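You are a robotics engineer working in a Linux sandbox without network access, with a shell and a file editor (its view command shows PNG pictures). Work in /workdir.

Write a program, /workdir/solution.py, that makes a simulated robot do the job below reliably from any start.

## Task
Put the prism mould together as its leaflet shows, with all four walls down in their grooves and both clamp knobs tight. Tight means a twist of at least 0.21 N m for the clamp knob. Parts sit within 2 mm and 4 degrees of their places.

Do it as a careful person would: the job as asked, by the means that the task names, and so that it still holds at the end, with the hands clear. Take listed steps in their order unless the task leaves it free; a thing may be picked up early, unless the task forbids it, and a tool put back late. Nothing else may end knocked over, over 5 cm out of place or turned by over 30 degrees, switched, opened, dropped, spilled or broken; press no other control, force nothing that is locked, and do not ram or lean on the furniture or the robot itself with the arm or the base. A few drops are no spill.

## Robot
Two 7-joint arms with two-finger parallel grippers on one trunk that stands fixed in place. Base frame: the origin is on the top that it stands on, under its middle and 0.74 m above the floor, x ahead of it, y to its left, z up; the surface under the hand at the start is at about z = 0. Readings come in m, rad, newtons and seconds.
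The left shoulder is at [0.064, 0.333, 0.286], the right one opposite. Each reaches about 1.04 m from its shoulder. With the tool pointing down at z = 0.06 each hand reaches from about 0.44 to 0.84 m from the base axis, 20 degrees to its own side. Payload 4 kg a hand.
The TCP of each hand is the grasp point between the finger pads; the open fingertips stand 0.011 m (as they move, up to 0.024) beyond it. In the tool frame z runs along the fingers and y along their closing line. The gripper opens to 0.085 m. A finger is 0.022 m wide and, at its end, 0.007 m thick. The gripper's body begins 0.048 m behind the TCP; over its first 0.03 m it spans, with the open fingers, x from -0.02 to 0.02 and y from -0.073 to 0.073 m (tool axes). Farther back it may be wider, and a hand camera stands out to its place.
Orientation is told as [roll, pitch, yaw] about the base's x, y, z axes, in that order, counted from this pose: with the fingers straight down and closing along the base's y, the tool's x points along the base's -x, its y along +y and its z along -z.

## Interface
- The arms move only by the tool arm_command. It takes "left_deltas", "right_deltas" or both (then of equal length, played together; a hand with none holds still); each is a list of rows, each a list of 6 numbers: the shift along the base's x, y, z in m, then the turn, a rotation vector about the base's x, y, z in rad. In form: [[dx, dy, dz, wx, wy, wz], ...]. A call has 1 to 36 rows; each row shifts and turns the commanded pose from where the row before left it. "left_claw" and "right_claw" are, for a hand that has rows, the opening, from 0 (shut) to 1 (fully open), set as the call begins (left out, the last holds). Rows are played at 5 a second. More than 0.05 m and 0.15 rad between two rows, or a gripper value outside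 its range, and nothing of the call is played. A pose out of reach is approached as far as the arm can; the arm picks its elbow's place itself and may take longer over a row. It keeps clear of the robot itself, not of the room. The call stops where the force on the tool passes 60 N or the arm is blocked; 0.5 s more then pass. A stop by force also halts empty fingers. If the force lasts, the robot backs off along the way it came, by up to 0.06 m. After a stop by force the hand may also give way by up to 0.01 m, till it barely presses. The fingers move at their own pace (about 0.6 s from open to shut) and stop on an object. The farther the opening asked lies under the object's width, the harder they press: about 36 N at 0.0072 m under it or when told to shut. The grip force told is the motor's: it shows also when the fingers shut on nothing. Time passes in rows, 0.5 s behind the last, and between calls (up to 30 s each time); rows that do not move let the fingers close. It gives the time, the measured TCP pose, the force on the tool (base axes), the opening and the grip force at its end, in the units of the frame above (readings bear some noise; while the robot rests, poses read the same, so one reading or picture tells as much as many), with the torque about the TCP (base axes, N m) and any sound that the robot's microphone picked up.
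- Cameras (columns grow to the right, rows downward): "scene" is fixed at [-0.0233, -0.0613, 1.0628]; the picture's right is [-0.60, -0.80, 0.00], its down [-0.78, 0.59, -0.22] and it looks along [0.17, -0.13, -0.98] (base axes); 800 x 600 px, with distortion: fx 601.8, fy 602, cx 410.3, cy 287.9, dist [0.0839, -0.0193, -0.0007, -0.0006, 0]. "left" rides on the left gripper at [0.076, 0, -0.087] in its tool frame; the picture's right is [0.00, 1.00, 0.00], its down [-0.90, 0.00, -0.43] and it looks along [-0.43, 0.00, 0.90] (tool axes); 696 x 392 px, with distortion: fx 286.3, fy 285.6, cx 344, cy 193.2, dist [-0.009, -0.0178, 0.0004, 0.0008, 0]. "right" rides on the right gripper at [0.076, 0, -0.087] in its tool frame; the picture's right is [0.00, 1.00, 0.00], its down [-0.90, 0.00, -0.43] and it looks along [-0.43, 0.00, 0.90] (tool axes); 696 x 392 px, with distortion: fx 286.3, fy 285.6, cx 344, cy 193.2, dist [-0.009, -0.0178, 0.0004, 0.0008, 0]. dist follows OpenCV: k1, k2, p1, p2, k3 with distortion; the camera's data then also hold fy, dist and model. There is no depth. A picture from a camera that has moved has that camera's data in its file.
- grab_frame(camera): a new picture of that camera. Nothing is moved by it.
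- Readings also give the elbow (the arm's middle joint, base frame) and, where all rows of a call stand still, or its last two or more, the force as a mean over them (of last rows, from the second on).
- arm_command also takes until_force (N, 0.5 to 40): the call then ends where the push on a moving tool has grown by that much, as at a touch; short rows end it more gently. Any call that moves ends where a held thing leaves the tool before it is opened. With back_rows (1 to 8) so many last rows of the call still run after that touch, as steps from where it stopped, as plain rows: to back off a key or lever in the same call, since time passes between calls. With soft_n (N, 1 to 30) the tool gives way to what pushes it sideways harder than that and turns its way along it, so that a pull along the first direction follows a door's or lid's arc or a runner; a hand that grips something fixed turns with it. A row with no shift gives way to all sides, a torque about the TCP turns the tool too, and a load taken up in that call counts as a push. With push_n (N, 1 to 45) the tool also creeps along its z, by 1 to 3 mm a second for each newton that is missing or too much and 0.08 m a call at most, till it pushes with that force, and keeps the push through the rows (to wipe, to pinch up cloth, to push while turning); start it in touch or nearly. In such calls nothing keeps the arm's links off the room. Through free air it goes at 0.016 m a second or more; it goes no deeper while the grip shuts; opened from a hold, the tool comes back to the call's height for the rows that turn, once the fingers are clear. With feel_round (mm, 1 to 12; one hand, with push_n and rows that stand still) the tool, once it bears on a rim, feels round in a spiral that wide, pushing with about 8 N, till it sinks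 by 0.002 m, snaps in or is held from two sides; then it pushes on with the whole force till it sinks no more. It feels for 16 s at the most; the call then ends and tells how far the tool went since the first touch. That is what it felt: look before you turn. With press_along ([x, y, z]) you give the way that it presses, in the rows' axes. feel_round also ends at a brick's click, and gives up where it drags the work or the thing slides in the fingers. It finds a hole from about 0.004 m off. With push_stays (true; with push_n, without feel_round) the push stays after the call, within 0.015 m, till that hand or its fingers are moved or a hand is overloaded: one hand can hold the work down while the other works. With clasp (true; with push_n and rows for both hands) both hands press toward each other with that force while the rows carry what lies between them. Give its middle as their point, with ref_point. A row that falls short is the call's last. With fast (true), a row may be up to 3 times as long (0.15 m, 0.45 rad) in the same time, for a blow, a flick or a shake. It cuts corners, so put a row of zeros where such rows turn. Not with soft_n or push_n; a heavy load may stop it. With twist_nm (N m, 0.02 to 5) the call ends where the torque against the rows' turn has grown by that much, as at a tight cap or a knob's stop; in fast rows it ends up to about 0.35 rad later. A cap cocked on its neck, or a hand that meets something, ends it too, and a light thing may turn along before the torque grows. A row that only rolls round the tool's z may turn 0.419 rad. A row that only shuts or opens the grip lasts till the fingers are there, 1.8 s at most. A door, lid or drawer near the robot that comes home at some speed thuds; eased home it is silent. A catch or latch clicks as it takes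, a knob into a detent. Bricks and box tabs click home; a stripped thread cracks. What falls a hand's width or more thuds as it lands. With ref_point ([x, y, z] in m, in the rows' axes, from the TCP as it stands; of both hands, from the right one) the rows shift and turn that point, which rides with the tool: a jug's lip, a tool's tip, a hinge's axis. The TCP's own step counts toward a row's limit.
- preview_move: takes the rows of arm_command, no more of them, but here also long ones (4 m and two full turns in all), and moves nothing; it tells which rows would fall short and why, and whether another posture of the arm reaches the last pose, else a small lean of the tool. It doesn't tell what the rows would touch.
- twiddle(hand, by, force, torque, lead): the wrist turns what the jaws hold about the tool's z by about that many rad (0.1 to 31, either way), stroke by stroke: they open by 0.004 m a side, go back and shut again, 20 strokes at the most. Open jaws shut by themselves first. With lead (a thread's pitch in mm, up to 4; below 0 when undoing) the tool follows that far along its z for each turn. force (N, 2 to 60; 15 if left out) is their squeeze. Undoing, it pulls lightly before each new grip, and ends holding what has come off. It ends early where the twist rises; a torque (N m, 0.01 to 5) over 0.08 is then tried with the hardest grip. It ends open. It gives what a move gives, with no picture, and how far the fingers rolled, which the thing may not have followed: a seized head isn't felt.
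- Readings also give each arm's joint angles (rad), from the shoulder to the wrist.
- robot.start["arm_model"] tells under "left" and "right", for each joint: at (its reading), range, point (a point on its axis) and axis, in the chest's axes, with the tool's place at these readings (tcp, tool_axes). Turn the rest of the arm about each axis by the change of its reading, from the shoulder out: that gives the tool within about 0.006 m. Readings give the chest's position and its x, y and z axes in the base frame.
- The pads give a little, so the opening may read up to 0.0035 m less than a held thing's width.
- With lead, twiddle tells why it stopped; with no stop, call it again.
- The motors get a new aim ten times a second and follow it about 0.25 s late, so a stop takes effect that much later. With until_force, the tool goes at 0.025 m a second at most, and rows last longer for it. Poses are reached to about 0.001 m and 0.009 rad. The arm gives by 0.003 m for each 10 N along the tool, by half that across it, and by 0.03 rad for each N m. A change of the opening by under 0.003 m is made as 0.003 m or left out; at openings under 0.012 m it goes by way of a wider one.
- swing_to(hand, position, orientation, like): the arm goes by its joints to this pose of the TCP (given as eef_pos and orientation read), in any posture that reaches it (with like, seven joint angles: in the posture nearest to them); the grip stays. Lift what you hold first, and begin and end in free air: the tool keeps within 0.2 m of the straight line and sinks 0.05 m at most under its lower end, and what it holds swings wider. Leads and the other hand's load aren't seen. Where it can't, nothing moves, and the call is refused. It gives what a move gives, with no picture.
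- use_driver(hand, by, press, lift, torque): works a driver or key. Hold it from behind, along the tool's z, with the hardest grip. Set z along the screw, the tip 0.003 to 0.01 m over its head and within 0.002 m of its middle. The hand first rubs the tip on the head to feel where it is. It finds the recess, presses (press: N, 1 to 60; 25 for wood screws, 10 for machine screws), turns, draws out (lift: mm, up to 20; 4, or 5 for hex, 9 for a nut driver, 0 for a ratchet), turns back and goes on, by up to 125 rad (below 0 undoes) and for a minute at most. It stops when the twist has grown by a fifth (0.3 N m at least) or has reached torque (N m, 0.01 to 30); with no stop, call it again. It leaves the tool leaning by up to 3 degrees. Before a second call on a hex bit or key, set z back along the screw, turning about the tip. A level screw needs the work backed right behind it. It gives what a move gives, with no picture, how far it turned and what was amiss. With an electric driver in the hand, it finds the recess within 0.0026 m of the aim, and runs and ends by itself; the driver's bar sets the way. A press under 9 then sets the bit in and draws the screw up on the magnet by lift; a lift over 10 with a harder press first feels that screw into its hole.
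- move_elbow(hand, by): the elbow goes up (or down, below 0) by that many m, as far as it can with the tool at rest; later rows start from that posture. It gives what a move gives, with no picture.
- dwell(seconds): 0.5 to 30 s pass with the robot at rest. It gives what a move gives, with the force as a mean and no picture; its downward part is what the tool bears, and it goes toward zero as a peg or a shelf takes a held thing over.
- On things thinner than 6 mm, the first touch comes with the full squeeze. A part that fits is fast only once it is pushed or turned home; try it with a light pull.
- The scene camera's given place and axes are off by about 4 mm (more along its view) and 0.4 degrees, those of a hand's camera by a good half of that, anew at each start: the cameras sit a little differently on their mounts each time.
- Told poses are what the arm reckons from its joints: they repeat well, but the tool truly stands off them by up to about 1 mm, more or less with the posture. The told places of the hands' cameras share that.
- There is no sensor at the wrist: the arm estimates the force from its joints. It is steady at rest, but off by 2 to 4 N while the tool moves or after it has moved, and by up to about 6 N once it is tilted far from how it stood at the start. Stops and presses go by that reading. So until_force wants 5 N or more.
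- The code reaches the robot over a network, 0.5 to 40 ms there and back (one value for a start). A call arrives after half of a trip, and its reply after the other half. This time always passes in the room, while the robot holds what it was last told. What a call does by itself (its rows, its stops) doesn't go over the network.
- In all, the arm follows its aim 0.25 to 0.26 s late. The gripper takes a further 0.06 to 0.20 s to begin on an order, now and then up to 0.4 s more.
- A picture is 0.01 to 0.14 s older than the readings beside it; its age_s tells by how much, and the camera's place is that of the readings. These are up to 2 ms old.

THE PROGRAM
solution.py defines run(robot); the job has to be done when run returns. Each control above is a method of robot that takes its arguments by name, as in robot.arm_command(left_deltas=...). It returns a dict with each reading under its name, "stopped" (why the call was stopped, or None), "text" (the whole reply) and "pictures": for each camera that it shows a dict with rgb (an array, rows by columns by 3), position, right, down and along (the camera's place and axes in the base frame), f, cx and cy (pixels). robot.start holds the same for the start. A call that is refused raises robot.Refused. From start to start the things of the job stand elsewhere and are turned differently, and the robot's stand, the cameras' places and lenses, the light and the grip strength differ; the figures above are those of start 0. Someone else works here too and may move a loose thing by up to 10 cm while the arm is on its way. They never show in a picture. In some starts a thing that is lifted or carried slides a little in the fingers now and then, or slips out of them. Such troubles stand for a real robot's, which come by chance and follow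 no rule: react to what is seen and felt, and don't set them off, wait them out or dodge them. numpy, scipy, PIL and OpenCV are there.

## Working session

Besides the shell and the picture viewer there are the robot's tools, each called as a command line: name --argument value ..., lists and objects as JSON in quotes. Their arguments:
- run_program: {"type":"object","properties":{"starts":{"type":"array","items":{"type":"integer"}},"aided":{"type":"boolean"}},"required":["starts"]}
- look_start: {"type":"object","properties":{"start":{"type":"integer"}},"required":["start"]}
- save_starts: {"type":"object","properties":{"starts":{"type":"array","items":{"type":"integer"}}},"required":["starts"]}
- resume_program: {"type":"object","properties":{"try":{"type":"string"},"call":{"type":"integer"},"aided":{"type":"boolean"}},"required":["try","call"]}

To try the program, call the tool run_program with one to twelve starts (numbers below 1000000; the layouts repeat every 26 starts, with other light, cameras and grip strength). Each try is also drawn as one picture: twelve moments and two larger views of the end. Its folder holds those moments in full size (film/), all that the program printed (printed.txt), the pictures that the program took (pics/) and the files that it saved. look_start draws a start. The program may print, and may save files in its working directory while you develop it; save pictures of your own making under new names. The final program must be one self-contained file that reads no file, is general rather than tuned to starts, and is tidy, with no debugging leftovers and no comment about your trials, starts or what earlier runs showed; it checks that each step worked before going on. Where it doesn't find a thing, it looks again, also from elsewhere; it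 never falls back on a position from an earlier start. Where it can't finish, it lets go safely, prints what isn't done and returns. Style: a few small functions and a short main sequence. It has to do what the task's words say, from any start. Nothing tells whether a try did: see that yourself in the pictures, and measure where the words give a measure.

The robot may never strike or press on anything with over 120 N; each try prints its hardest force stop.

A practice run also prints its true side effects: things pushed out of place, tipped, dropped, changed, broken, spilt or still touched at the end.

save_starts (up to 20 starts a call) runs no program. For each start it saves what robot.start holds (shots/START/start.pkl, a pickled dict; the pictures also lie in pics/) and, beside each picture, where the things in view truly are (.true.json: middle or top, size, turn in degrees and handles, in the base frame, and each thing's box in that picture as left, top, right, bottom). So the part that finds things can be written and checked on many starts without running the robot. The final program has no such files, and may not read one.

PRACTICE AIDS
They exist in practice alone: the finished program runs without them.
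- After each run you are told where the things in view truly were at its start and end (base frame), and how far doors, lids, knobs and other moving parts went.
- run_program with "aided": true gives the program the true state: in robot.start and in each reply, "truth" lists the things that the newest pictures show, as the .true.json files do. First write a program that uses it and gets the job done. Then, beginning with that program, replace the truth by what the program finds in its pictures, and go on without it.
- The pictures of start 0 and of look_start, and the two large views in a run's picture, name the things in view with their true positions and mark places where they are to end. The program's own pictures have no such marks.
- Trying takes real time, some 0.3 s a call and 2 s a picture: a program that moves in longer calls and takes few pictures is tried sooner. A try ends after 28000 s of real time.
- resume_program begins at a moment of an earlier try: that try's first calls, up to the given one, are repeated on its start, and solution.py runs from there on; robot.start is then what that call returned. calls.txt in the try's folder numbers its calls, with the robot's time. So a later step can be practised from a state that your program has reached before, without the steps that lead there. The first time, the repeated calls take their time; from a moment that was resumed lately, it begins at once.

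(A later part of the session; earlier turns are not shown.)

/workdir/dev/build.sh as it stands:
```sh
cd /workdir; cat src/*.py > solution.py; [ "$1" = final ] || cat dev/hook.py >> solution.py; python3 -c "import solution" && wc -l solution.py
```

```bash
cd /workdir; cat src/i_work.py; cat dev/hook.py
```

```text
# ---------------------------------------------------------------- taking and putting

FIRM = np.array([4e-4, 4e-4, 2e-4, 0.002, 0.002, 0.005])
SLID = np.array([0.001, 6e-4, 0.04, 0.004, 0.004, 0.006])
PIVOTED = np.array([0.012, 6e-4, 0.012, 0.004, 0.3, 0.006])
PITCH_MM, THREAD, TIGHT = 1.25, 38.0, 0.35


class Load:
    """A part in a hand. `grasp` is the tool's pose in the part's frame."""

    def __init__(self, thing, grasp, width, use):
        self.thing, self.grasp, self.width, self.use, self.sunk = thing, grasp, width, use, False

    @property
    def balls(self):
        outer = apply(inverse(self.grasp), self.thing.shape.outer)
        return np.vstack([hand_balls(self.width), np.c_[outer, np.full(len(outer), 0.003)]])


def aim_anew(arm, thing, number, limit):
    """The tool's target, moved along with the thing as a new picture shows it."""
    part, before = thing.shape, thing.pose
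    tool, hand = part.grasps.tools[number], part.grasps.hands[number]
    if not thing.fitted:
        arm.cell.confirm(thing, arm)
    seen = part.nearest(thing.pose, before)
    for place in seen, part.unspun(seen, before):
        thing.pose, target = place, place @ tool
        if (norm(difference(before @ tool, target) * np.repeat([1, 0.03], 3)) < limit and arm.chain.follow(arm.posture, target, 12)[1]
                and gaps(apply(target, hand[:, :3]), hand[:, 3], arm.obstacles(thing), 0) > -0.001):
            return target
    raise Setback(f"the {part.name} lies otherwise than was thought")


def come_over(arm, posture, balls, opening):
    """Bring the hand, opened this far, to where its way down into a posture begins. Gives the shifts of that way."""
    shifts, hover = arm.way_out(posture, balls, arm.obstacles())
    arm.other.park()
    arm.withdraw()
    arm.grip(opening)
    arm.travel(hover)
    return shifts


def approach(arm, thing, number, posture):
    """Bring the open fingers round a thing, looking at it from above and again once they are there."""
    grasps = thing.shape.grasps
    thing.pose = thing.shape.nearest(thing.pose, arm.chain.forward(posture)[2][0] @ inverse(grasps.tools[number]))
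    shifts = come_over(arm, posture, grasps.hands[number], grasps.widths[number] + JAW_PLAY)
    arm.enter(aim_anew(arm, thing, number, 0.015), shifts)
    arm.move(aim_anew(arm, thing, number, 0.006))


def grasp(arm, thing, number):
    """Shut the fingers on a thing that lies between them."""
    grasps = thing.shape.grasps
    load = Load(thing, grasps.squared[number] @ inverse(thing.pose @ grasps.tools[number]) @ arm.tool, grasps.widths[number], grasps.uses[number])
    arm.grip(load.width - 0.01)
    arm.cell.views = []
    if abs(arm.read("width") - load.width) > 0.003:
        arm.grip(load.width + JAW_PLAY)
        arm.cell.forget(thing)
        raise Setback(f"the fingers did not shut on the {thing.shape.name}")
    arm.load = load


def take(arm, thing, number, posture):
    """Grasp a thing and lift it."""
    approach(arm, thing, number, posture)
    grasp(arm, thing, number)
    arm.cell.things.remove(thing)
    arm.load.sunk = arm.cell.on_base(thing)
    if thing.tumbled and arm.load.use == "fit":
        arm.load.use = "move"
    arm.withdraw()


def push_free(cell, thing):
    """Slide a part toward more room with the shut fingers. Whether or not that works, it is then to be looked for anew."""
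    try:
        arm, posture, shift = best_push(cell, thing)
        start, before, spare = arm.chain.forward(posture)[2][0], thing.pose, 0.01 * unit(shift)
        shifts = come_over(arm, posture, hand_balls(0), 0)
        cell.confirm(thing, arm)
        if thing.distance(before) < 0.008:
            arm.enter(start, shifts)
            arm.move(moved(start, shift), touch=12)
            arm.move(moved(arm.aim, -spare))
            thing.pose = moved(thing.pose, (arm.aim - start)[:3, 3])
            arm.withdraw()
    finally:
        cell.forget(thing)
        cell.views = []


def fetch(cell, part, seat):
    """Find a part of this kind and take it; if none can be grasped, push one free. Gives the arm that holds it."""
    if cell.lacking(part):
        cell.search(part)
    try:
        arm, thing, *hold = best_pick(cell, part, seat)
    except Setback:
        if cell.loose(part):
            push_free(cell, cell.loose(part)[0])
        raise
    thing.attempts += 1
    take(arm, thing, *hold)
    return arm


def hand_over(giver):
    """Pass the load to the other hand, which takes it the right way up."""
    taker, thing, grasps = giver.other, giver.load.thing, giver.load.thing.shape.grasps
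    giving, taking, number = meeting(giver)
    giver.travel(giving)
    shifts, hover = taker.way_out(taking, grasps.hands[number], giver.cell.solids() + giver.solids(giving))
    taker.grip(grasps.widths[number] + JAW_PLAY)
    taker.travel(hover)
    inspect(giver)
    thing.pose = thing.shape.nearest(thing.pose, taker.chain.forward(taking)[2][0] @ inverse(grasps.tools[number]))
    taker.enter(thing.pose @ grasps.tools[number], shifts)
    grasp(taker, thing, number)
    giver.grip(giver.load.width + JAW_PLAY)
    giver.load = None
    giver.move(giver.aim @ pose(-0.07 * Z))


def seen_grasp(arm, view):
    """The grasp as a picture shows it: as it was, unless the load has clearly slid down or turned between the pads."""
    close, part, up = copy.copy(view), arm.load.thing.shape, arm.tool[2, :3]
    upright = pose(turn=np.arctan2(-up[0], up[2]) * Y)
    close.told, thought = upright @ arm.camera, upright @ inverse(arm.load.grasp)
    seen = fit(part, thought, [close], FIRM, reaches=(3, 2, 2))
    for spread, lead in (SLID, 0.03), (PIVOTED, 0.25 if part is WALL and arm.load.use == "fit" else 0.08):
        seen = best_of(part, [seen, refine(part, seen, [close], spread)], [close], (), lead)
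    return inverse(part.unspun(seen, thought)) @ upright


def inspect(arm):
    """Take a picture and find from it how the load sits in the fingers."""
    view, load = arm.cell.snap(arm), arm.load
    if abs(arm.read("width") - load.width) > 0.004:
        raise Setback(f"the {load.thing.shape.name} slipped out")
    load.grasp = seen_grasp(arm, view)
    load.thing.pose = view.told @ inverse(arm.camera) @ inverse(load.grasp)
    return view


def put(arm, seat):
    """Bring the load to its seat if that can be done as it is held, else to a place to grasp it anew."""
    cell, load = arm.cell, arm.load
    arm.other.park()
    inspect(arm)
    held = Grasps([(load.grasp, load.grasp, load.width, 0, load.use)], 0.002)
    taking = np.array([[0 if one is arm else np.inf] for one in cell.arms])
    cost, _, place, posture = best_transfer(cell, load.thing, seat, held, taking)
    if cost == np.inf:
        raise Setback(f"there is no place for the {load.thing.shape.name}")
    if place is None:
        return hand_over(arm)
    part, tool = load.thing.shape, arm.chain.forward(posture)[2][0]
    aimed = part.nearest(place, tool @ inverse(load.grasp))
    rise = part.depth + 0.008 if place is seat else 0.012
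    shifts, hover = arm.way_out(posture, load.balls, arm.obstacles(), rise)
    arm.travel(hover)
    inspect(arm)
    arm.enter(moved(aimed @ load.grasp, rise * Z), np.subtract(shifts, rise * Z))
    if place is seat:
        let_go(arm, insert(arm, aimed), True)
    else:
        set_down(arm)


def insert(arm, seat):
    """Lower the load into its seat as the camera sees that, feeling for the way in. Gives the seat."""
    cell, load, part = arm.cell, arm.load, arm.load.thing.shape
    on_base = inverse(cell.base.pose) @ seat
    seat = cell.locate_base(arm, [cell.views[-1], inspect(arm)]) @ on_base
    home = seat @ load.grasp
    above = moved(home, (part.depth + 0.002) * Z)
    if norm(difference(arm.aim, above) * np.repeat([1, 0.1], 3)) > 0.012:
        raise Setback(f"the {part.name} has shifted")
    arm.move(above)
    load.sunk = True
    if part is WALL:
        arm.wiggle(0.0017 * (1 + min(load.thing.jams, 2)) * seat[:3, 0], 0.003 * seat[:3, 1], 0.01)
    height = arm.lower(home[2, 3], part.push)
    if height > part.proud and part is not WALL:
        arm.feel_round()
        height = arm.lower(home[2, 3], part.push) - 0.002 * (part is KNOB)
    if height > part.proud:
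        load.use, load.thing.jams = "move", load.thing.jams + 1
        raise Setback(f"the {part.name} did not go in")
    spread_plates(arm, seat)
    return moved(seat, height * Z) if part is KNOB else seat


def spread_plates(arm, seat):
    """Leave the next wall room: push a seated plate out against its pins, or both plates with a seated inner wall."""
    part, home = arm.load.thing.shape, arm.aim
    inner = part is WALL and norm((seat - arm.cell.base.pose)[:2, 3]) < 0.03
    for way in [X, -X, 0 * X] if inner else [Y] * (part is PLATE):
        arm.move(moved(home, 0.0055 * seat[:3, :3] @ way), 0.001, 16)


def let_go(arm, place, fitted=False):
    """Open the fingers, leaving the load at this place."""
    thing = arm.load.thing
    arm.grip(arm.load.width + JAW_PLAY)
    thing.pose, thing.fitted = place, fitted
    arm.load, arm.cell.views = None, []
    arm.cell.things.append(thing)


def set_down(arm):
    """Lower the load until it bears on something, and let it go."""
    part, held = arm.load.thing.shape, inverse(arm.load.grasp)
    on_table = arm.lower(arm.aim[2, 3] - apply(arm.aim @ held, part.outer)[:, 2].min(), 6) < 0.02
    let_go(arm, laid_flat(part, arm.tool @ held) if on_table else arm.tool @ held)


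def reach_knob(arm, knob):
    """Have the fingers of an arm that has room for the strokes round a knob on its stud. Gives that arm."""
    def cramp(one, postures):
        return 200 * np.maximum(0.08 - one.chain.margin(postures * [1, 1, 1, 1, 1, 1, 0]), 0)

    cell, grasps = arm.cell, KNOB.grasps
    if norm((arm.tool - knob.pose @ grasps.tools[0])[:3, 3]) > 0.02 or cramp(arm, arm.posture):
        costs, postures = holds(cell, knob, knob.pose, grasps, grasps.uses == "fit")
        costs += grasps.costs + list(map(cramp, cell.arms, postures))
        side, number = cheapest([(cost, *choice) for choice, cost in np.ndenumerate(costs)], "the clamp knob is out of reach")
        arm = cell.arms[side]
        approach(arm, knob, number, postures[side, number])
    return arm


def screw_down(arm, knob):
    """Turn a knob till it is tight and a second try turns it no more. Tells whether it went all the way down."""
    for _ in range(8):
        arm.move(moved(arm.aim, (knob.pose - arm.aim @ pose(PADS))[:3, 3] * [1, 1, 0]))
        stopped = arm.twiddle(31, lead=PITCH_MM, torque=TIGHT)
        turn = arm.cell.reply.get("fingers rolled", 0)
        knob.pose, knob.turned = moved(knob.pose, -turn / (2 * np.pi) * PITCH_MM / 1000 * Z), knob.turned + turn
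        tight = "torque asked for" in stopped and turn < 0.5
        if "no room" in stopped or tight and knob.turned > 0.6 * THREAD:
            return tight
        if tight:
            arm.twiddle(-knob.turned - 2, lead=-PITCH_MM)
        if tight or "hold nothing" in stopped or knob.turned > 1.5 * THREAD:
            knob.fitted, knob.turned = False, 0.0
            break
    return False


def tighten(arm, knob):
    """Tighten a knob that sits on its stud, and take the hand off it."""
    knob.attempts += 1
    arm = reach_knob(arm, knob)
    tight = screw_down(arm, knob)
    arm.grip(KNOB.grasps.widths[0] + JAW_PLAY)
    arm.move(moved(arm.aim, 0.03 * Z))
    if not tight:
        raise Setback("the clamp knob did not screw down")


def check_seated(arm, thing):
    """Look whether a part sits in its place."""
    arm.withdraw()
    views, screens = [arm.cell.snap(arm)], arm.cell.screens(thing)
    thing.fitted = merit(thing.shape, fit(thing.shape, thing.pose, views, 3 * FIRM, screens)[None], views, screens)[0] > SURE
    if not thing.fitted:
        raise Setback(f"the {thing.shape.name} does not sit in its place")


def recover(cell):
    """After a setback: note where it came, forget a load that is gone, and lift the hands."""
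    for arm in cell.arms:
        arm.mishaps.append(arm.aim)
        if arm.load and arm.read("width") < arm.load.width - 0.004:
            arm.load, cell.last_seen, cell.views = None, arm.tool[:3, 3] * [1, 1, 0], []
            arm.grip(OPEN / 2)
        with contextlib.suppress(Setback):
            try:
                arm.withdraw()
            except Setback:
                if arm.load:
                    set_down(arm)
                arm.withdraw()


def occupant(cell, part, seat):
    return next((thing for thing in cell.of(part) if thing.fitted and thing.distance(seat) < 0.02), None)


def bring(cell, part, seat):
    """Carry a part of this kind to its seat or one stage toward it, unless one is there. Gives the arm at work."""
    if occupant(cell, part, seat):
        return min(cell.arms, key=lambda arm: norm((arm.tool - seat)[:3, 3]))
    arm = next((arm for arm in cell.arms if arm.load), None)
    if arm is None:
        arm = fetch(cell, part, seat)
    else:
        arm.load.thing.attempts += 1
    put(arm, seat)
    return arm


def install(cell, part, on_base):
    """Work toward fitting a part of this kind at its place on the base. Tells whether it is now fitted."""
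    seat = cell.base.pose @ on_base
    arm = bring(cell, part, seat)
    thing = occupant(cell, part, seat)
    if thing:
        (tighten if part is KNOB else check_seated)(arm, thing)
    return thing is not None


def persist(cell, step, *details):
    """Repeat a step, through any setbacks, until it is done. Tells whether it was."""
    for _ in range(24):
        try:
            if step(cell, *details):
                return True
        except Setback as setback:
            print(f"Trying again: {setback}.")
            recover(cell)
    return False


# ---------------------------------------------------------------- the job

STEPS = [("the left end plate", PLATE, pose((-0.105, 0, 0.01), np.pi / 2 * Z)),
         ("the right end plate", PLATE, pose((0.105, 0, 0.01), -np.pi / 2 * Z)),
         *((f"wall {count + 1}", WALL, pose((0, 0.075 - 0.05 * count, 0.01))) for count in range(4)),
         ("the left knob", KNOB, pose((-0.105, 0, 0.016))),
         ("the right knob", KNOB, pose((0.105, 0, 0.016)))]


def run(robot):
    cell, todo = Cell(robot), list(STEPS)
    if persist(cell, Cell.survey):
        while todo and persist(cell, install, *todo[0][1:]):
            todo.pop(0)
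    for arm in cell.arms * 2:
        with contextlib.suppress(Setback):
            if arm.load:
                set_down(arm)
            arm.park()
    print("Not done: " + ", ".join(step[0] for step in todo) + "." if todo else "The mould is assembled and both knobs are tight.")


# ======== dev hook
import pickle as _pk, time as _tm, traceback as _tb, builtins as _bi
np.set_printoptions(precision=2,suppress=True,linewidth=200)
class _S: log=None; t=0; truth=None; n=0; cell=None; sets=0
def L(*a): _bi.print('%3d %5.0f'%(_S.n,_S.t),*a,file=_S.log,flush=True)
def print(*a):
    L('!!',*a); _S.sets+=1
    if not a[0].startswith('Trying'): _bi.print(*a,'t=%d setbacks=%d'%(_S.t,_S.sets-1))
class _Rec:
    def __init__(s,robot):
        s.r,s.start,s.Refused=robot,robot.start,robot.Refused; s.f=open('rec.pkl' if type(robot).__name__!='Fake' else '/dev/null','wb'); _pk.dump(dict(robot.start,pictures={c:dict(p,rgb=None) for c,p in robot.start['pictures'].items()}),s.f)
    def __getattr__(s,name):
        def call(**k):
            try: r=getattr(s.r,name)(**k)
            except s.Refused as e: _pk.dump((name,k,str(e)),s.f); raise
            _S.n+=1; _S.t=r.get('time',_S.t)
            if name=='grab_frame': _S.truth=r.get('truth')
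            _pk.dump((name,k,dict(r,pictures={c:dict(p,rgb=None) for c,p in r['pictures'].items()} if name=='grab_frame' else {})),s.f); s.f.flush()
            if name=='twiddle': L('  twiddle',r.get('fingers rolled'),r['stopped'],np.array(r[k['hand']+'_eef_pos'])*1000,r[k['hand']+'_orientation'])
            elif r.get('stopped') and 'as much as' not in r['stopped'] or 'reach' in r['text'] or 'heard' in r['text']: L('  ',name,[l[:200] for l in r['text'].split('\n') if not l.startswith(('left_','right_','chest','time'))])
            return r
        return call
_N={'end plate':'grooved end plate','wall':'mould wall','clamp knob':'clamp knob','base':'prism mould base','leaflet':'prism mould leaflet','peg block':'knob peg block','mortar prism':'mortar prism'}
def _err(th,T=None):
    T=th.pose if T is None else T; m=apply(T,th.shape.middle[None])[0]; c=[t for t in _S.truth or [] if t['name']==_N[th.shape.name]]
    own='%s at %s yaw %.1f tilt %.1f'%(th.shape.name,(m*1000).round(1),np.degrees(np.arctan2(T[1,0],T[0,0])),np.degrees(np.arccos(min(1,abs(T[2,2])))))
    if not c: return own
    t=min(c,key=lambda t:norm(m-t['centre'])); return own+' | err %s yaw %s tilt %s'%(((m-t['centre'])*1000).round(1),t.get('yaw'),t.get('tilt'))
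def _wrap(owner,name,after=None,before=None):
    f=owner[name] if isinstance(owner,dict) else getattr(owner,name)
    def g(*a,**k):
        b=before(*a,**k) if before else None
        r=f(*a,**k)
        if after: after(r,b,*a,**k)
        return r
    owner.__setitem__(name,g) if isinstance(owner,dict) else setattr(owner,name,g)
_G=globals()
_wrap(Cell,'__init__',lambda r,b,c,*a:setattr(_S,'cell',c))
_wrap(Cell,'detect',lambda r,b,c,*a:[L(' detect',[s.name for s in a[0]][:2],len(c.views),'cpu %.1f'%(_tm.process_time()-b[1]))]+[L('  found %s %.2f'%(t.shape.name,t.score),t.middle*1000,t.pose[2,:3]) for t in c.things if t not in b[0]],lambda c,*a:(list(c.things),_tm.process_time()))
_wrap(Cell,'calibrate',lambda r,b,c,a:L('calibrated',a.name,a.lens.mount_error*1000,_err(c.of(BASE)[0])))
_wrap(Cell,'confirm',lambda r,b,c,t,a:L('  confirm %.2f'%t.score,_err(t)))
_wrap(Cell,'locate_base',lambda r,b,c,a,v:L('  base %.2f'%merit(BASE,r[None],v,c.screens(c.base))[0],_err(c.base,r)))
_wrap(Arm,'feel_round',lambda r,b,a:L('  feel',difference(b,a.tool)*1000),lambda a:a.tool)
_wrap(_G,'take',lambda r,b,a,*x:L('  width',a.read('width'),a.read('grip_force')),lambda a,t,n,q:L('take',a.name,t.shape.name,t.middle*1000,'grasp',n,'tilt %.0f'%np.degrees(np.arccos(min(1,-a.chain.forward(q)[2][0,2,2]))),q))
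_wrap(_G,'inspect',lambda r,b,a:L('  inspect',difference(inverse(b),inverse(a.load.grasp))*1000,a.read('width'),_err(a.load.thing)),lambda a:a.load.grasp)
_wrap(_G,'insert',lambda r,b,a,s:L('  inserted',difference(r@a.load.grasp,a.tool)*1000,a.read('contact_force')))
_wrap(_G,'let_go',None,lambda a,p,*x:L('  let go',p[:3,3]*1000,difference(p@a.load.grasp,a.tool)*1000))
_wrap(Arm,'move',lambda r,b,a,t,*x,**k:r and L('  touch',difference(t,a.tool)*1000,a.read('contact_force')))
_wrap(_G,'best_push',lambda r,b,c,t:L('push',r[0].name,t.shape.name,t.middle*1000,'by',r[2]*1000,'z',r[0].chain.forward(r[1])[2][0,:3,2],r[1]))
def _dump():
    c=_S.cell
    if c is None or not hasattr(c,'floor'): return
    T=lambda t:(t.shape.name,{k:v for k,v in t.__dict__.items() if k!='shape'})
    if not hasattr(_S,'sf'): _S.sf=open(getattr(_S,'dir','.')+'/state.pkl','wb')
    _pk.dump(dict(n=_S.n,things=[T(t) for t in c.things],views=[getattr(v,'n',0) for v in c.views],last_seen=c.last_seen,maps=np.float16([c.seen,c.bare,c.floor]) if getattr(_S,'snapped',1) else None,
      arms=[dict(aim=a.aim,opening=a.opening,mount=a.lens.mount_error,tc=a.lens.table_colours,load=a.load and (T(a.load.thing),{k:v for k,v in a.load.__dict__.items() if k!='thing'})) for a in c.arms]),_S.sf); _S.sf.flush(); _S.snapped=0
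_wrap(Cell,'snap',lambda r,*a,**k:(setattr(r,'n',_S.n),setattr(_S,'snapped',1)))
_ga=_Rec.__getattr__
_Rec.__getattr__=lambda s,n:(_dump(),_ga(s,n))[1]
_run=run
def run(robot):
    _S.log=_S.log or open('log.txt','w')
    try: _run(_Rec(robot))
    except Exception: L(_tb.format_exc()); _bi.print(_tb.format_exc()[-300:])
    L('cpu',_tm.process_time())
```

```bash
cd /workdir/dev; export OMP_NUM_THREADS=1; sh build.sh; tail -5 ../solution.py; cat sb; cat lg; df -h /workdir | tail -1; du -sh ../runs; nproc
```

```text
1768 solution.py
def run(robot):
    _S.log=_S.log or open('log.txt','w')
    try: _run(_Rec(robot))
    except Exception: L(_tb.format_exc()); _bi.print(_tb.format_exc()[-300:])
    L('cpu',_tm.process_time())
#!/bin/bash
for d in /workdir/runs/$1_start${2:-*}; do echo "== ${d##*/}"; grep -E '!!|Error' $d/log.txt | sed 's/  */ /g;s/!! //;s/Trying again: //;s/; the commanded.*//;s/the //g' | awk '{n=$1;$1="";$2="";if($0==p){c++}else{if(p)printf "%s%s%s |",pn,substr(p,2,90),(c>1?" x" c:"");p=$0;pn=n;c=1}}END{print pn substr(p,2,50)}'; done
#!/bin/bash
awk -v a=$2 -v b=$3 '$1>=a && $1<=b' /workdir/runs/$1/log.txt | grep -v "${4:-found}" | sed 's/  */ /g;s/\[ /[/g' | cut -c1-200
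/dev/vda        252G  2.7G   79G   4% /
1.2G	../runs
1
```

run_program --starts '[299,304,286,287,288,289,290,291,292,293,294,295]'

```text
start 299: the program ran to its end; ended at 1293 s after 451 calls; force stops 0; side effects: none; picture: runs/037_start299/film.png
truly, at the start (base frame, m): grooved end plate middle [0.261, -0.378, 0.02], turned -158.0 degrees; grooved end plate middle [0.456, -0.212, 0.02], turned -54.0 degrees; mould wall middle [0.157, -0.181, 0.02], turned 138.0 degrees; mould wall middle [-0.104, -0.024, 0.02], turned 129.0 degrees; mould wall middle [0.054, -0.23, 0.02], turned 133.0 degrees; mould wall middle [0.147, 0.285, 0.02], turned 27.0 degrees; clamp knob middle [0.614, -0.348, 0.012], turned -168.0 degrees; clamp knob middle [0.484, -0.304, 0.012], turned -60.0 degrees; knob peg block middle [0.506, -0.357, 0.013], turned -45.0 degrees; prism mould leaflet middle [0.451, 0.138, 0.133], turned -39.0 degrees; prism mould base middle [0.23, -0.081, 0.014], turned -45.0 degrees
truly, at the end (base frame, m): grooved end plate middle [0.301, -0.152, 0.03], turned -45.0 degrees; grooved end plate middle [0.16, -0.011, 0.03], turned 134.0 degrees; mould wall middle [0.213, -0.099, 0.03], turned 135.0 degrees; mould wall middle [0.177, -0.134, 0.03], turned 135.0 degrees; mould wall middle [0.248, -0.064, 0.03], turned 135.0 degrees; mould wall middle [0.283, -0.029, 0.03], turned -45.0 degrees; clamp knob middle [0.156, -0.007, 0.047], turned -171.0 degrees; clamp knob middle [0.304, -0.156, 0.047], turned -42.0 degrees; mortar prism middle [0.092, 0.544, 0.02], turned -42.0 degrees; mortar prism middle [0.136, 0.501, 0.02], turned -47.0 degrees; mortar prism middle [0.18, 0.457, 0.02], turned -40.0 degrees
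The mould is assembled and both knobs are tight. t=1293 setbacks=0

start 304: the program ran to its end; ended at 1288 s after 447 calls; force stops 0; side effects: none; picture: runs/037_start304/film.png
truly, at the start (base frame, m): grooved end plate middle [0.273, -0.488, 0.02], turned 119.0 degrees; grooved end plate middle [0.399, -0.394, 0.02], turned 3.0 degrees; mould wall middle [0.018, -0.087, 0.02], turned 10.0 degrees; mould wall middle [0.188, 0.006, 0.02], turned -77.0 degrees; mould wall middle [0.405, -0.194, 0.02], turned -79.0 degrees; mould wall middle [0.386, 0.049, 0.02], turned -34.0 degrees; clamp knob middle [0.256, -0.745, 0.012], turned -130.0 degrees; clamp knob middle [0.402, -0.623, 0.012], turned 5.0 degrees; prism mould leaflet middle [0.545, -0.304, 0.133], turned -89.0 degrees; knob peg block middle [0.255, -0.66, 0.013], turned -90.0 degrees; prism mould base middle [0.255, -0.27, 0.014], turned -90.0 degrees
truly, at the end (base frame, m): grooved end plate middle [0.255, -0.17, 0.03], turned 90.0 degrees; grooved end plate middle [0.255, -0.37, 0.03], turned -90.0 degrees; mould wall middle [0.179, -0.27, 0.03], turned -90.0 degrees; mould wall middle [0.23, -0.269, 0.03], turned -90.0 degrees; mould wall middle [0.33, -0.27, 0.03], turned -90.0 degrees; mould wall middle [0.28, -0.269, 0.03], turned 90.0 degrees; clamp knob middle [0.255, -0.375, 0.047], turned 139.0 degrees; clamp knob middle [0.255, -0.165, 0.047], turned 9.0 degrees; knob peg block middle [0.255, -0.66, 0.013], turned -90.0 degrees
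The mould is assembled and both knobs are tight. t=1287 setbacks=0

start 286: the program ran to its end; ended at 1166 s after 402 calls; force stops 0; side effects: none; picture: runs/037_start286/film.png
truly, at the start (base frame, m): grooved end plate middle [0.248, -0.346, 0.02], turned 94.0 degrees; grooved end plate middle [0.14, -0.672, 0.02], turned -80.0 degrees; mould wall middle [0.228, -0.011, 0.02], turned 1.0 degrees; mould wall middle [0.37, 0.069, 0.02], turned 112.0 degrees; mould wall middle [0.236, 0.12, 0.02], turned -86.0 degrees; mould wall middle [0.148, 0.122, 0.02], turned 92.0 degrees; clamp knob middle [0.32, -0.427, 0.012], turned -8.0 degrees; clamp knob middle [0.101, -0.416, 0.012], turned 117.0 degrees; prism mould leaflet middle [0.567, -0.251, 0.133], turned -99.0 degrees; knob peg block middle [0.18, -0.459, 0.013], turned -85.0 degrees; mortar prism middle [0.6, 0.246, 0.02], turned -85.0 degrees
truly, at the end (base frame, m): grooved end plate middle [0.255, -0.27, 0.03], turned -90.0 degrees; grooved end plate middle [0.255, -0.07, 0.03], turned 89.0 degrees; mould wall middle [0.231, -0.169, 0.03], turned -90.0 degrees; mould wall middle [0.331, -0.17, 0.03], turned 90.0 degrees; mould wall middle [0.281, -0.17, 0.03], turned -90.0 degrees; mould wall middle [0.181, -0.169, 0.03], turned 90.0 degrees; clamp knob middle [0.255, -0.065, 0.047], turned 12.0 degrees; clamp knob middle [0.255, -0.275, 0.047], turned 57.0 degrees
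The mould is assembled and both knobs are tight. t=1165 setbacks=0

start 287: the program ran to its end; ended at 1283 s after 459 calls; force stops 0; side effects: none; picture: runs/037_start287/film.png
truly, at the start (base frame, m): grooved end plate middle [0.163, -0.085, 0.02], turned -140.0 degrees; grooved end plate middle [0.146, -0.16, 0.02], turned -137.0 degrees; mould wall middle [0.431, 0.363, 0.02], turned -154.0 degrees; mould wall middle [0.177, 0.381, 0.02], turned 101.0 degrees; mould wall middle [0.444, 0.28, 0.02], turned -125.0 degrees; mould wall middle [0.649, 0.214, 0.02], turned -22.0 degrees; clamp knob middle [0.034, 0.103, 0.012], turned 177.0 degrees; clamp knob middle [0.082, -0.231, 0.012], turned -34.0 degrees; prism mould leaflet middle [0.484, -0.04, 0.133], turned -133.0 degrees; prism mould base middle [0.272, 0.124, 0.014], turned -135.0 degrees
truly, at the end (base frame, m): grooved end plate middle [0.202, 0.053, 0.03], turned -135.0 degrees; grooved end plate middle [0.343, 0.194, 0.03], turned 44.0 degrees; mould wall middle [0.325, 0.07, 0.03], turned -135.0 degrees; mould wall middle [0.22, 0.176, 0.03], turned 45.0 degrees; mould wall middle [0.29, 0.106, 0.03], turned -135.0 degrees; mould wall middle [0.255, 0.141, 0.03], turned 45.0 degrees; clamp knob middle [0.198, 0.049, 0.047], turned -175.0 degrees; clamp knob middle [0.347, 0.198, 0.047], turned 96.0 degrees
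The mould is assembled and both knobs are tight. t=1283 setbacks=1

start 288: the program ran to its end; ended at 1438 s after 488 calls; force stops 0; side effects: none; picture: runs/037_start288/film.png
truly, at the start (base frame, m): grooved end plate middle [0.262, -0.353, 0.02], turned -77.0 degrees; grooved end plate middle [0.176, -0.572, 0.02], turned -167.0 degrees; mould wall middle [0.295, 0.229, 0.02], turned -86.0 degrees; mould wall middle [0.353, 0.041, 0.02], turned -173.0 degrees; mould wall middle [0.425, 0.187, 0.02], turned -180.0 degrees; mould wall middle [0.461, 0.064, 0.02], turned -93.0 degrees; clamp knob middle [0.402, -0.56, 0.012], turned 34.0 degrees; clamp knob middle [0.454, -0.313, 0.012], turned 23.0 degrees; knob peg block middle [0.312, -0.519, 0.013], turned -114.0 degrees; prism mould leaflet middle [0.591, -0.16, 0.133], turned -89.0 degrees; mortar prism middle [0.65, 0.296, 0.02], turned -85.0 degrees; mortar prism middle [0.65, 0.358, 0.02], turned -92.0 degrees; prism mould base middle [0.305, -0.12, 0.014], turned -90.0 degrees; mortar prism middle [0.65, 0.42, 0.02], turned -87.0 degrees
truly, at the end (base frame, m): grooved end plate middle [0.305, -0.22, 0.03], turned -90.0 degrees; grooved end plate middle [0.305, -0.02, 0.03], turned 90.0 degrees; mould wall middle [0.23, -0.12, 0.03], turned -90.0 degrees; mould wall middle [0.33, -0.121, 0.03], turned 90.0 degrees; mould wall middle [0.38, -0.12, 0.03], turned 90.0 degrees; mould wall middle [0.28, -0.12, 0.03], turned -90.0 degrees; clamp knob middle [0.305, -0.225, 0.047], turned -173.0 degrees; clamp knob middle [0.305, -0.015, 0.047], turned 102.0 degrees; knob peg block middle [0.312, -0.519, 0.013], turned -114.0 degrees
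The mould is assembled and both knobs are tight. t=1438 setbacks=12

start 289: the program ran to its end; ended at 1301 s after 471 calls; force stops 0; side effects: none; picture: runs/037_start289/film.png
truly, at the start (base frame, m): grooved end plate middle [0.253, -0.02, 0.02], turned 41.0 degrees; grooved end plate middle [0.061, 0.137, 0.02], turned -102.0 degrees; mould wall middle [0.263, 0.36, 0.02], turned -121.0 degrees; mould wall middle [0.494, 0.577, 0.02], turned -57.0 degrees; mould wall middle [0.489, 0.377, 0.02], turned -141.0 degrees; mould wall middle [0.329, 0.468, 0.02], turned 132.0 degrees; clamp knob middle [0.113, -0.137, 0.02], turned -164.0 degrees; clamp knob middle [0.186, -0.219, 0.012], turned -46.0 degrees; prism mould leaflet middle [0.605, 0.046, 0.133], turned -140.0 degrees; prism mould base middle [0.343, 0.194, 0.014], turned -135.0 degrees; knob peg block middle [0.152, -0.121, 0.013], turned -161.0 degrees
truly, at the end (base frame, m): grooved end plate middle [0.272, 0.124, 0.03], turned -135.0 degrees; grooved end plate middle [0.414, 0.265, 0.03], turned 45.0 degrees; mould wall middle [0.29, 0.247, 0.03], turned -135.0 degrees; mould wall middle [0.396, 0.14, 0.03], turned -135.0 degrees; mould wall middle [0.361, 0.176, 0.03], turned -135.0 degrees; mould wall middle [0.325, 0.211, 0.03], turned 45.0 degrees; clamp knob middle [0.417, 0.268, 0.047], turned -89.0 degrees; clamp knob middle [0.269, 0.12, 0.047], turned -91.0 degrees
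The mould is assembled and both knobs are tight. t=1300 setbacks=1

start 290: the program ran to its end; ended at 1524 s after 568 calls; force stops 0; side effects: none; picture: runs/037_start290/film.png
truly, at the start (base frame, m): grooved end plate middle [0.37, -0.377, 0.02], turned 83.0 degrees; grooved end plate middle [0.431, -0.462, 0.02], turned 76.0 degrees; mould wall middle [0.124, -0.118, 0.02], turned -107.0 degrees; mould wall middle [0.299, 0.158, 0.02], turned 153.0 degrees; mould wall middle [0.33, 0.015, 0.02], turned -1.0 degrees; mould wall middle [0.447, 0.17, 0.02], turned 59.0 degrees; clamp knob middle [0.159, -0.288, 0.012], turned -104.0 degrees; clamp knob middle [0.167, -0.432, 0.012], turned 9.0 degrees; knob peg block middle [0.305, -0.56, 0.013], turned -90.0 degrees; prism mould base middle [0.305, -0.17, 0.014], turned -90.0 degrees; prism mould leaflet middle [0.64, -0.172, 0.133], turned -89.0 degrees
truly, at the end (base frame, m): grooved end plate middle [0.305, -0.27, 0.03], turned -90.0 degrees; grooved end plate middle [0.305, -0.07, 0.03], turned 89.0 degrees; mould wall middle [0.23, -0.17, 0.03], turned -90.0 degrees; mould wall middle [0.33, -0.17, 0.03], turned 90.0 degrees; mould wall middle [0.38, -0.171, 0.03], turned 90.0 degrees; mould wall middle [0.28, -0.17, 0.03], turned 90.0 degrees; clamp knob middle [0.305, -0.275, 0.047], turned 53.0 degrees; clamp knob middle [0.305, -0.065, 0.047], turned 1.0 degrees; knob peg block middle [0.305, -0.56, 0.013], turned -90.0 degrees
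The mould is assembled and both knobs are tight. t=1524 setbacks=3

start 291: the program ran to its end; ended at 1302 s after 477 calls; force stops 0; side effects: none; picture: runs/037_start291/film.png
truly, at the start (base frame, m): grooved end plate middle [0.458, -0.454, 0.02], turned -40.0 degrees; grooved end plate middle [0.223, -0.386, 0.02], turned -61.0 degrees; mould wall middle [0.099, -0.075, 0.02], turned 70.0 degrees; mould wall middle [0.16, 0.109, 0.02], turned -108.0 degrees; mould wall middle [0.235, 0.129, 0.02], turned -100.0 degrees; mould wall middle [0.351, 0.083, 0.02], turned 157.0 degrees; clamp knob middle [0.238, -0.613, 0.012], turned -63.0 degrees; clamp knob middle [0.472, -0.249, 0.012], turned -14.0 degrees; prism mould leaflet middle [0.621, -0.14, 0.133], turned -88.0 degrees; prism mould base middle [0.305, -0.12, 0.014], turned -90.0 degrees; knob peg block middle [0.305, -0.51, 0.013], turned -90.0 degrees
truly, at the end (base frame, m): grooved end plate middle [0.305, -0.02, 0.03], turned 90.0 degrees; grooved end plate middle [0.305, -0.22, 0.03], turned -90.0 degrees; mould wall middle [0.23, -0.12, 0.03], turned 90.0 degrees; mould wall middle [0.28, -0.12, 0.03], turned -90.0 degrees; mould wall middle [0.33, -0.12, 0.03], turned -90.0 degrees; mould wall middle [0.38, -0.12, 0.03], turned 90.0 degrees; clamp knob middle [0.305, -0.225, 0.047], turned 101.0 degrees; clamp knob middle [0.305, -0.015, 0.047], turned 50.0 degrees; knob peg block middle [0.305, -0.51, 0.013], turned -90.0 degrees
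The mould is assembled and both knobs are tight. t=1302 setbacks=2

start 292: the program ran to its end; ended at 1145 s after 394 calls; force stops 0; side effects: none; picture: runs/037_start292/film.png
truly, at the start (base frame, m): grooved end plate middle [0.198, -0.393, 0.02], turned -90.0 degrees; grooved end plate middle [0.236, -0.503, 0.02], turned -72.0 degrees; mould wall middle [0.076, -0.146, 0.02], turned -166.0 degrees; mould wall middle [0.21, 0.028, 0.02], turned -111.0 degrees; mould wall middle [0.31, 0.108, 0.02], turned 84.0 degrees; mould wall middle [0.426, 0.051, 0.02], turned 83.0 degrees; clamp knob middle [0.362, -0.707, 0.012], turned -37.0 degrees; clamp knob middle [0.399, -0.687, 0.012], turned 54.0 degrees; prism mould leaflet middle [0.608, -0.195, 0.133], turned -94.0 degrees; knob peg block middle [0.312, -0.651, 0.013], turned -101.0 degrees; mortar prism middle [0.65, 0.196, 0.02], turned -85.0 degrees; prism mould base middle [0.305, -0.22, 0.014], turned -90.0 degrees; mortar prism middle [0.65, 0.258, 0.02], turned -92.0 degrees
truly, at the end (base frame, m): grooved end plate middle [0.306, -0.319, 0.03], turned -90.0 degrees; grooved end plate middle [0.306, -0.12, 0.03], turned 90.0 degrees; mould wall middle [0.38, -0.22, 0.03], turned -90.0 degrees; mould wall middle [0.281, -0.22, 0.03], turned -90.0 degrees; mould wall middle [0.231, -0.22, 0.03], turned 90.0 degrees; mould wall middle [0.33, -0.22, 0.03], turned 90.0 degrees; clamp knob middle [0.305, -0.115, 0.047], turned 10.0 degrees; clamp knob middle [0.305, -0.325, 0.047], turned 10.0 degrees; knob peg block middle [0.312, -0.651, 0.013], turned -101.0 degrees
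The mould is assembled and both knobs are tight. t=1145 setbacks=0

start 293: the program ran to its end; ended at 1164 s after 397 calls; force stops 0; side effects: none; picture: runs/037_start293/film.png
truly, at the start (base frame, m): grooved end plate middle [0.44, -0.448, 0.02], turned 10.0 degrees; grooved end plate middle [0.254, -0.361, 0.02], turned -9.0 degrees; mould wall middle [0.149, -0.073, 0.02], turned -68.0 degrees; mould wall middle [0.375, 0.09, 0.02], turned 6.0 degrees; mould wall middle [0.41, 0.178, 0.02], turned -178.0 degrees; mould wall middle [0.199, 0.114, 0.02], turned -85.0 degrees; clamp knob middle [0.309, -0.595, 0.012], turned -108.0 degrees; clamp knob middle [0.146, -0.316, 0.012], turned -138.0 degrees; prism mould base middle [0.305, -0.12, 0.014], turned -90.0 degrees; prism mould leaflet middle [0.608, -0.076, 0.133], turned -95.0 degrees; knob peg block middle [0.239, -0.545, 0.013], turned -76.0 degrees
truly, at the end (base frame, m): grooved end plate middle [0.305, -0.02, 0.03], turned 90.0 degrees; grooved end plate middle [0.305, -0.22, 0.03], turned -90.0 degrees; mould wall middle [0.33, -0.119, 0.03], turned -90.0 degrees; mould wall middle [0.28, -0.12, 0.03], turned -90.0 degrees; mould wall middle [0.38, -0.119, 0.03], turned 90.0 degrees; mould wall middle [0.23, -0.119, 0.03], turned -90.0 degrees; clamp knob middle [0.305, -0.225, 0.047], turned -130.0 degrees; clamp knob middle [0.305, -0.015, 0.047], turned -129.0 degrees; knob peg block middle [0.239, -0.545, 0.013], turned -76.0 degrees
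The mould is assembled and both knobs are tight. t=1164 setbacks=0

start 294: the program ran to its end; ended at 1178 s after 410 calls; force stops 0; side effects: none; picture: runs/037_start294/film.png
truly, at the start (base frame, m): grooved end plate middle [0.129, -0.191, 0.02], turned -94.0 degrees; grooved end plate middle [0.376, -0.146, 0.02], turned -72.0 degrees; mould wall middle [0.255, 0.311, 0.02], turned 108.0 degrees; mould wall middle [0.362, 0.508, 0.02], turned -4.0 degrees; mould wall middle [0.428, 0.343, 0.02], turned -108.0 degrees; mould wall middle [0.134, 0.104, 0.02], turned 85.0 degrees; clamp knob middle [0.169, -0.343, 0.012], turned -166.0 degrees; clamp knob middle [0.177, -0.263, 0.012], turned 175.0 degrees; prism mould leaflet middle [0.635, 0.12, 0.133], turned -94.0 degrees; prism mould base middle [0.305, 0.08, 0.014], turned -90.0 degrees; knob peg block middle [0.305, -0.31, 0.013], turned -90.0 degrees
truly, at the end (base frame, m): grooved end plate middle [0.305, -0.019, 0.03], turned -89.0 degrees; grooved end plate middle [0.305, 0.18, 0.03], turned 90.0 degrees; mould wall middle [0.23, 0.08, 0.03], turned 90.0 degrees; mould wall middle [0.38, 0.08, 0.03], turned -90.0 degrees; mould wall middle [0.33, 0.08, 0.03], turned -90.0 degrees; mould wall middle [0.28, 0.079, 0.03], turned 90.0 degrees; clamp knob middle [0.305, 0.185, 0.047], turned 55.0 degrees; clamp knob middle [0.305, -0.025, 0.047], turned 58.0 degrees
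The mould is assembled and both knobs are tight. t=1177 setbacks=1

start 295: the program ran to its end; ended at 1180 s after 406 calls; force stops 0; side effects: none; picture: runs/037_start295/film.png
truly, at the start (base frame, m): grooved end plate middle [0.334, -0.458, 0.02], turned 74.0 degrees; grooved end plate middle [0.295, -0.745, 0.02], turned -124.0 degrees; mould wall middle [0.305, 0.016, 0.02], turned -77.0 degrees; mould wall middle [0.077, -0.117, 0.02], turned 90.0 degrees; mould wall middle [0.196, 0.081, 0.02], turned -59.0 degrees; mould wall middle [0.4, 0.041, 0.02], turned -78.0 degrees; clamp knob middle [0.179, -0.598, 0.012], turned -127.0 degrees; clamp knob middle [0.429, -0.373, 0.012], turned -77.0 degrees; prism mould leaflet middle [0.598, -0.191, 0.133], turned -90.0 degrees; knob peg block middle [0.305, -0.61, 0.013], turned -90.0 degrees; mortar prism middle [0.65, 0.196, 0.02], turned -85.0 degrees; mortar prism middle [0.65, 0.258, 0.02], turned -92.0 degrees; prism mould base middle [0.305, -0.22, 0.014], turned -90.0 degrees; mortar prism middle [0.65, 0.32, 0.02], turned -87.0 degrees
truly, at the end (base frame, m): grooved end plate middle [0.305, -0.12, 0.03], turned 90.0 degrees; grooved end plate middle [0.305, -0.32, 0.03], turned -90.0 degrees; mould wall middle [0.38, -0.22, 0.03], turned -90.0 degrees; mould wall middle [0.23, -0.22, 0.03], turned 90.0 degrees; mould wall middle [0.28, -0.22, 0.03], turned -90.0 degrees; mould wall middle [0.33, -0.219, 0.03], turned -90.0 degrees; clamp knob middle [0.305, -0.325, 0.047], turned 6.0 degrees; clamp knob middle [0.305, -0.115, 0.047], turned 13.0 degrees; knob peg block middle [0.305, -0.61, 0.013], turned -90.0 degrees
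The mould is assembled and both knobs are tight. t=1180 setbacks=0
```

```bash
cd /workdir/dev; cp -r ../src ../keep/src037; ./sb 037
```

```text
== 037_start286
402 The mould is assembled and both knobs are tight.
== 037_start287
254 right arm was stopped: it fell short. |458 The mould is assembled and both knobs are tight.
== 037_start288
91 right hand met something on its way. |100 end plate lies otherwise than was thought. x2 |124 end plate is not where it was. |164 no free way for left arm. x8 |488 The mould is assembled and both knobs are tight.
== 037_start289
80 right arm did not get there: stopped (right hand): held thing left tool |471 The mould is assembled and both knobs are tight.
== 037_start290
249 left arm was stopped: stopped in row 4 (left hand): held thing left tool |337 left arm was stopped: stopped in row 5 (left hand): held thing left tool |391 right arm was stopped: stopped in row 4 (right hand): held thing left tool |568 The mould is assembled and both knobs are tight.
== 037_start291
303 left arm was stopped: stopped in row 3 (left hand): held thing left tool x2 |477 The mould is assembled and both knobs are tight.
== 037_start292
394 The mould is assembled and both knobs are tight.
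== 037_start293
397 The mould is assembled and both knobs are tight.
== 037_start294
100 end plate is not where it was. |410 The mould is assembled and both knobs are tight.
== 037_start295
406 The mould is assembled and both knobs are tight.
== 037_start299
451 The mould is assembled and both knobs are tight.
== 037_start304
447 The mould is assembled and both knobs are tight.
```

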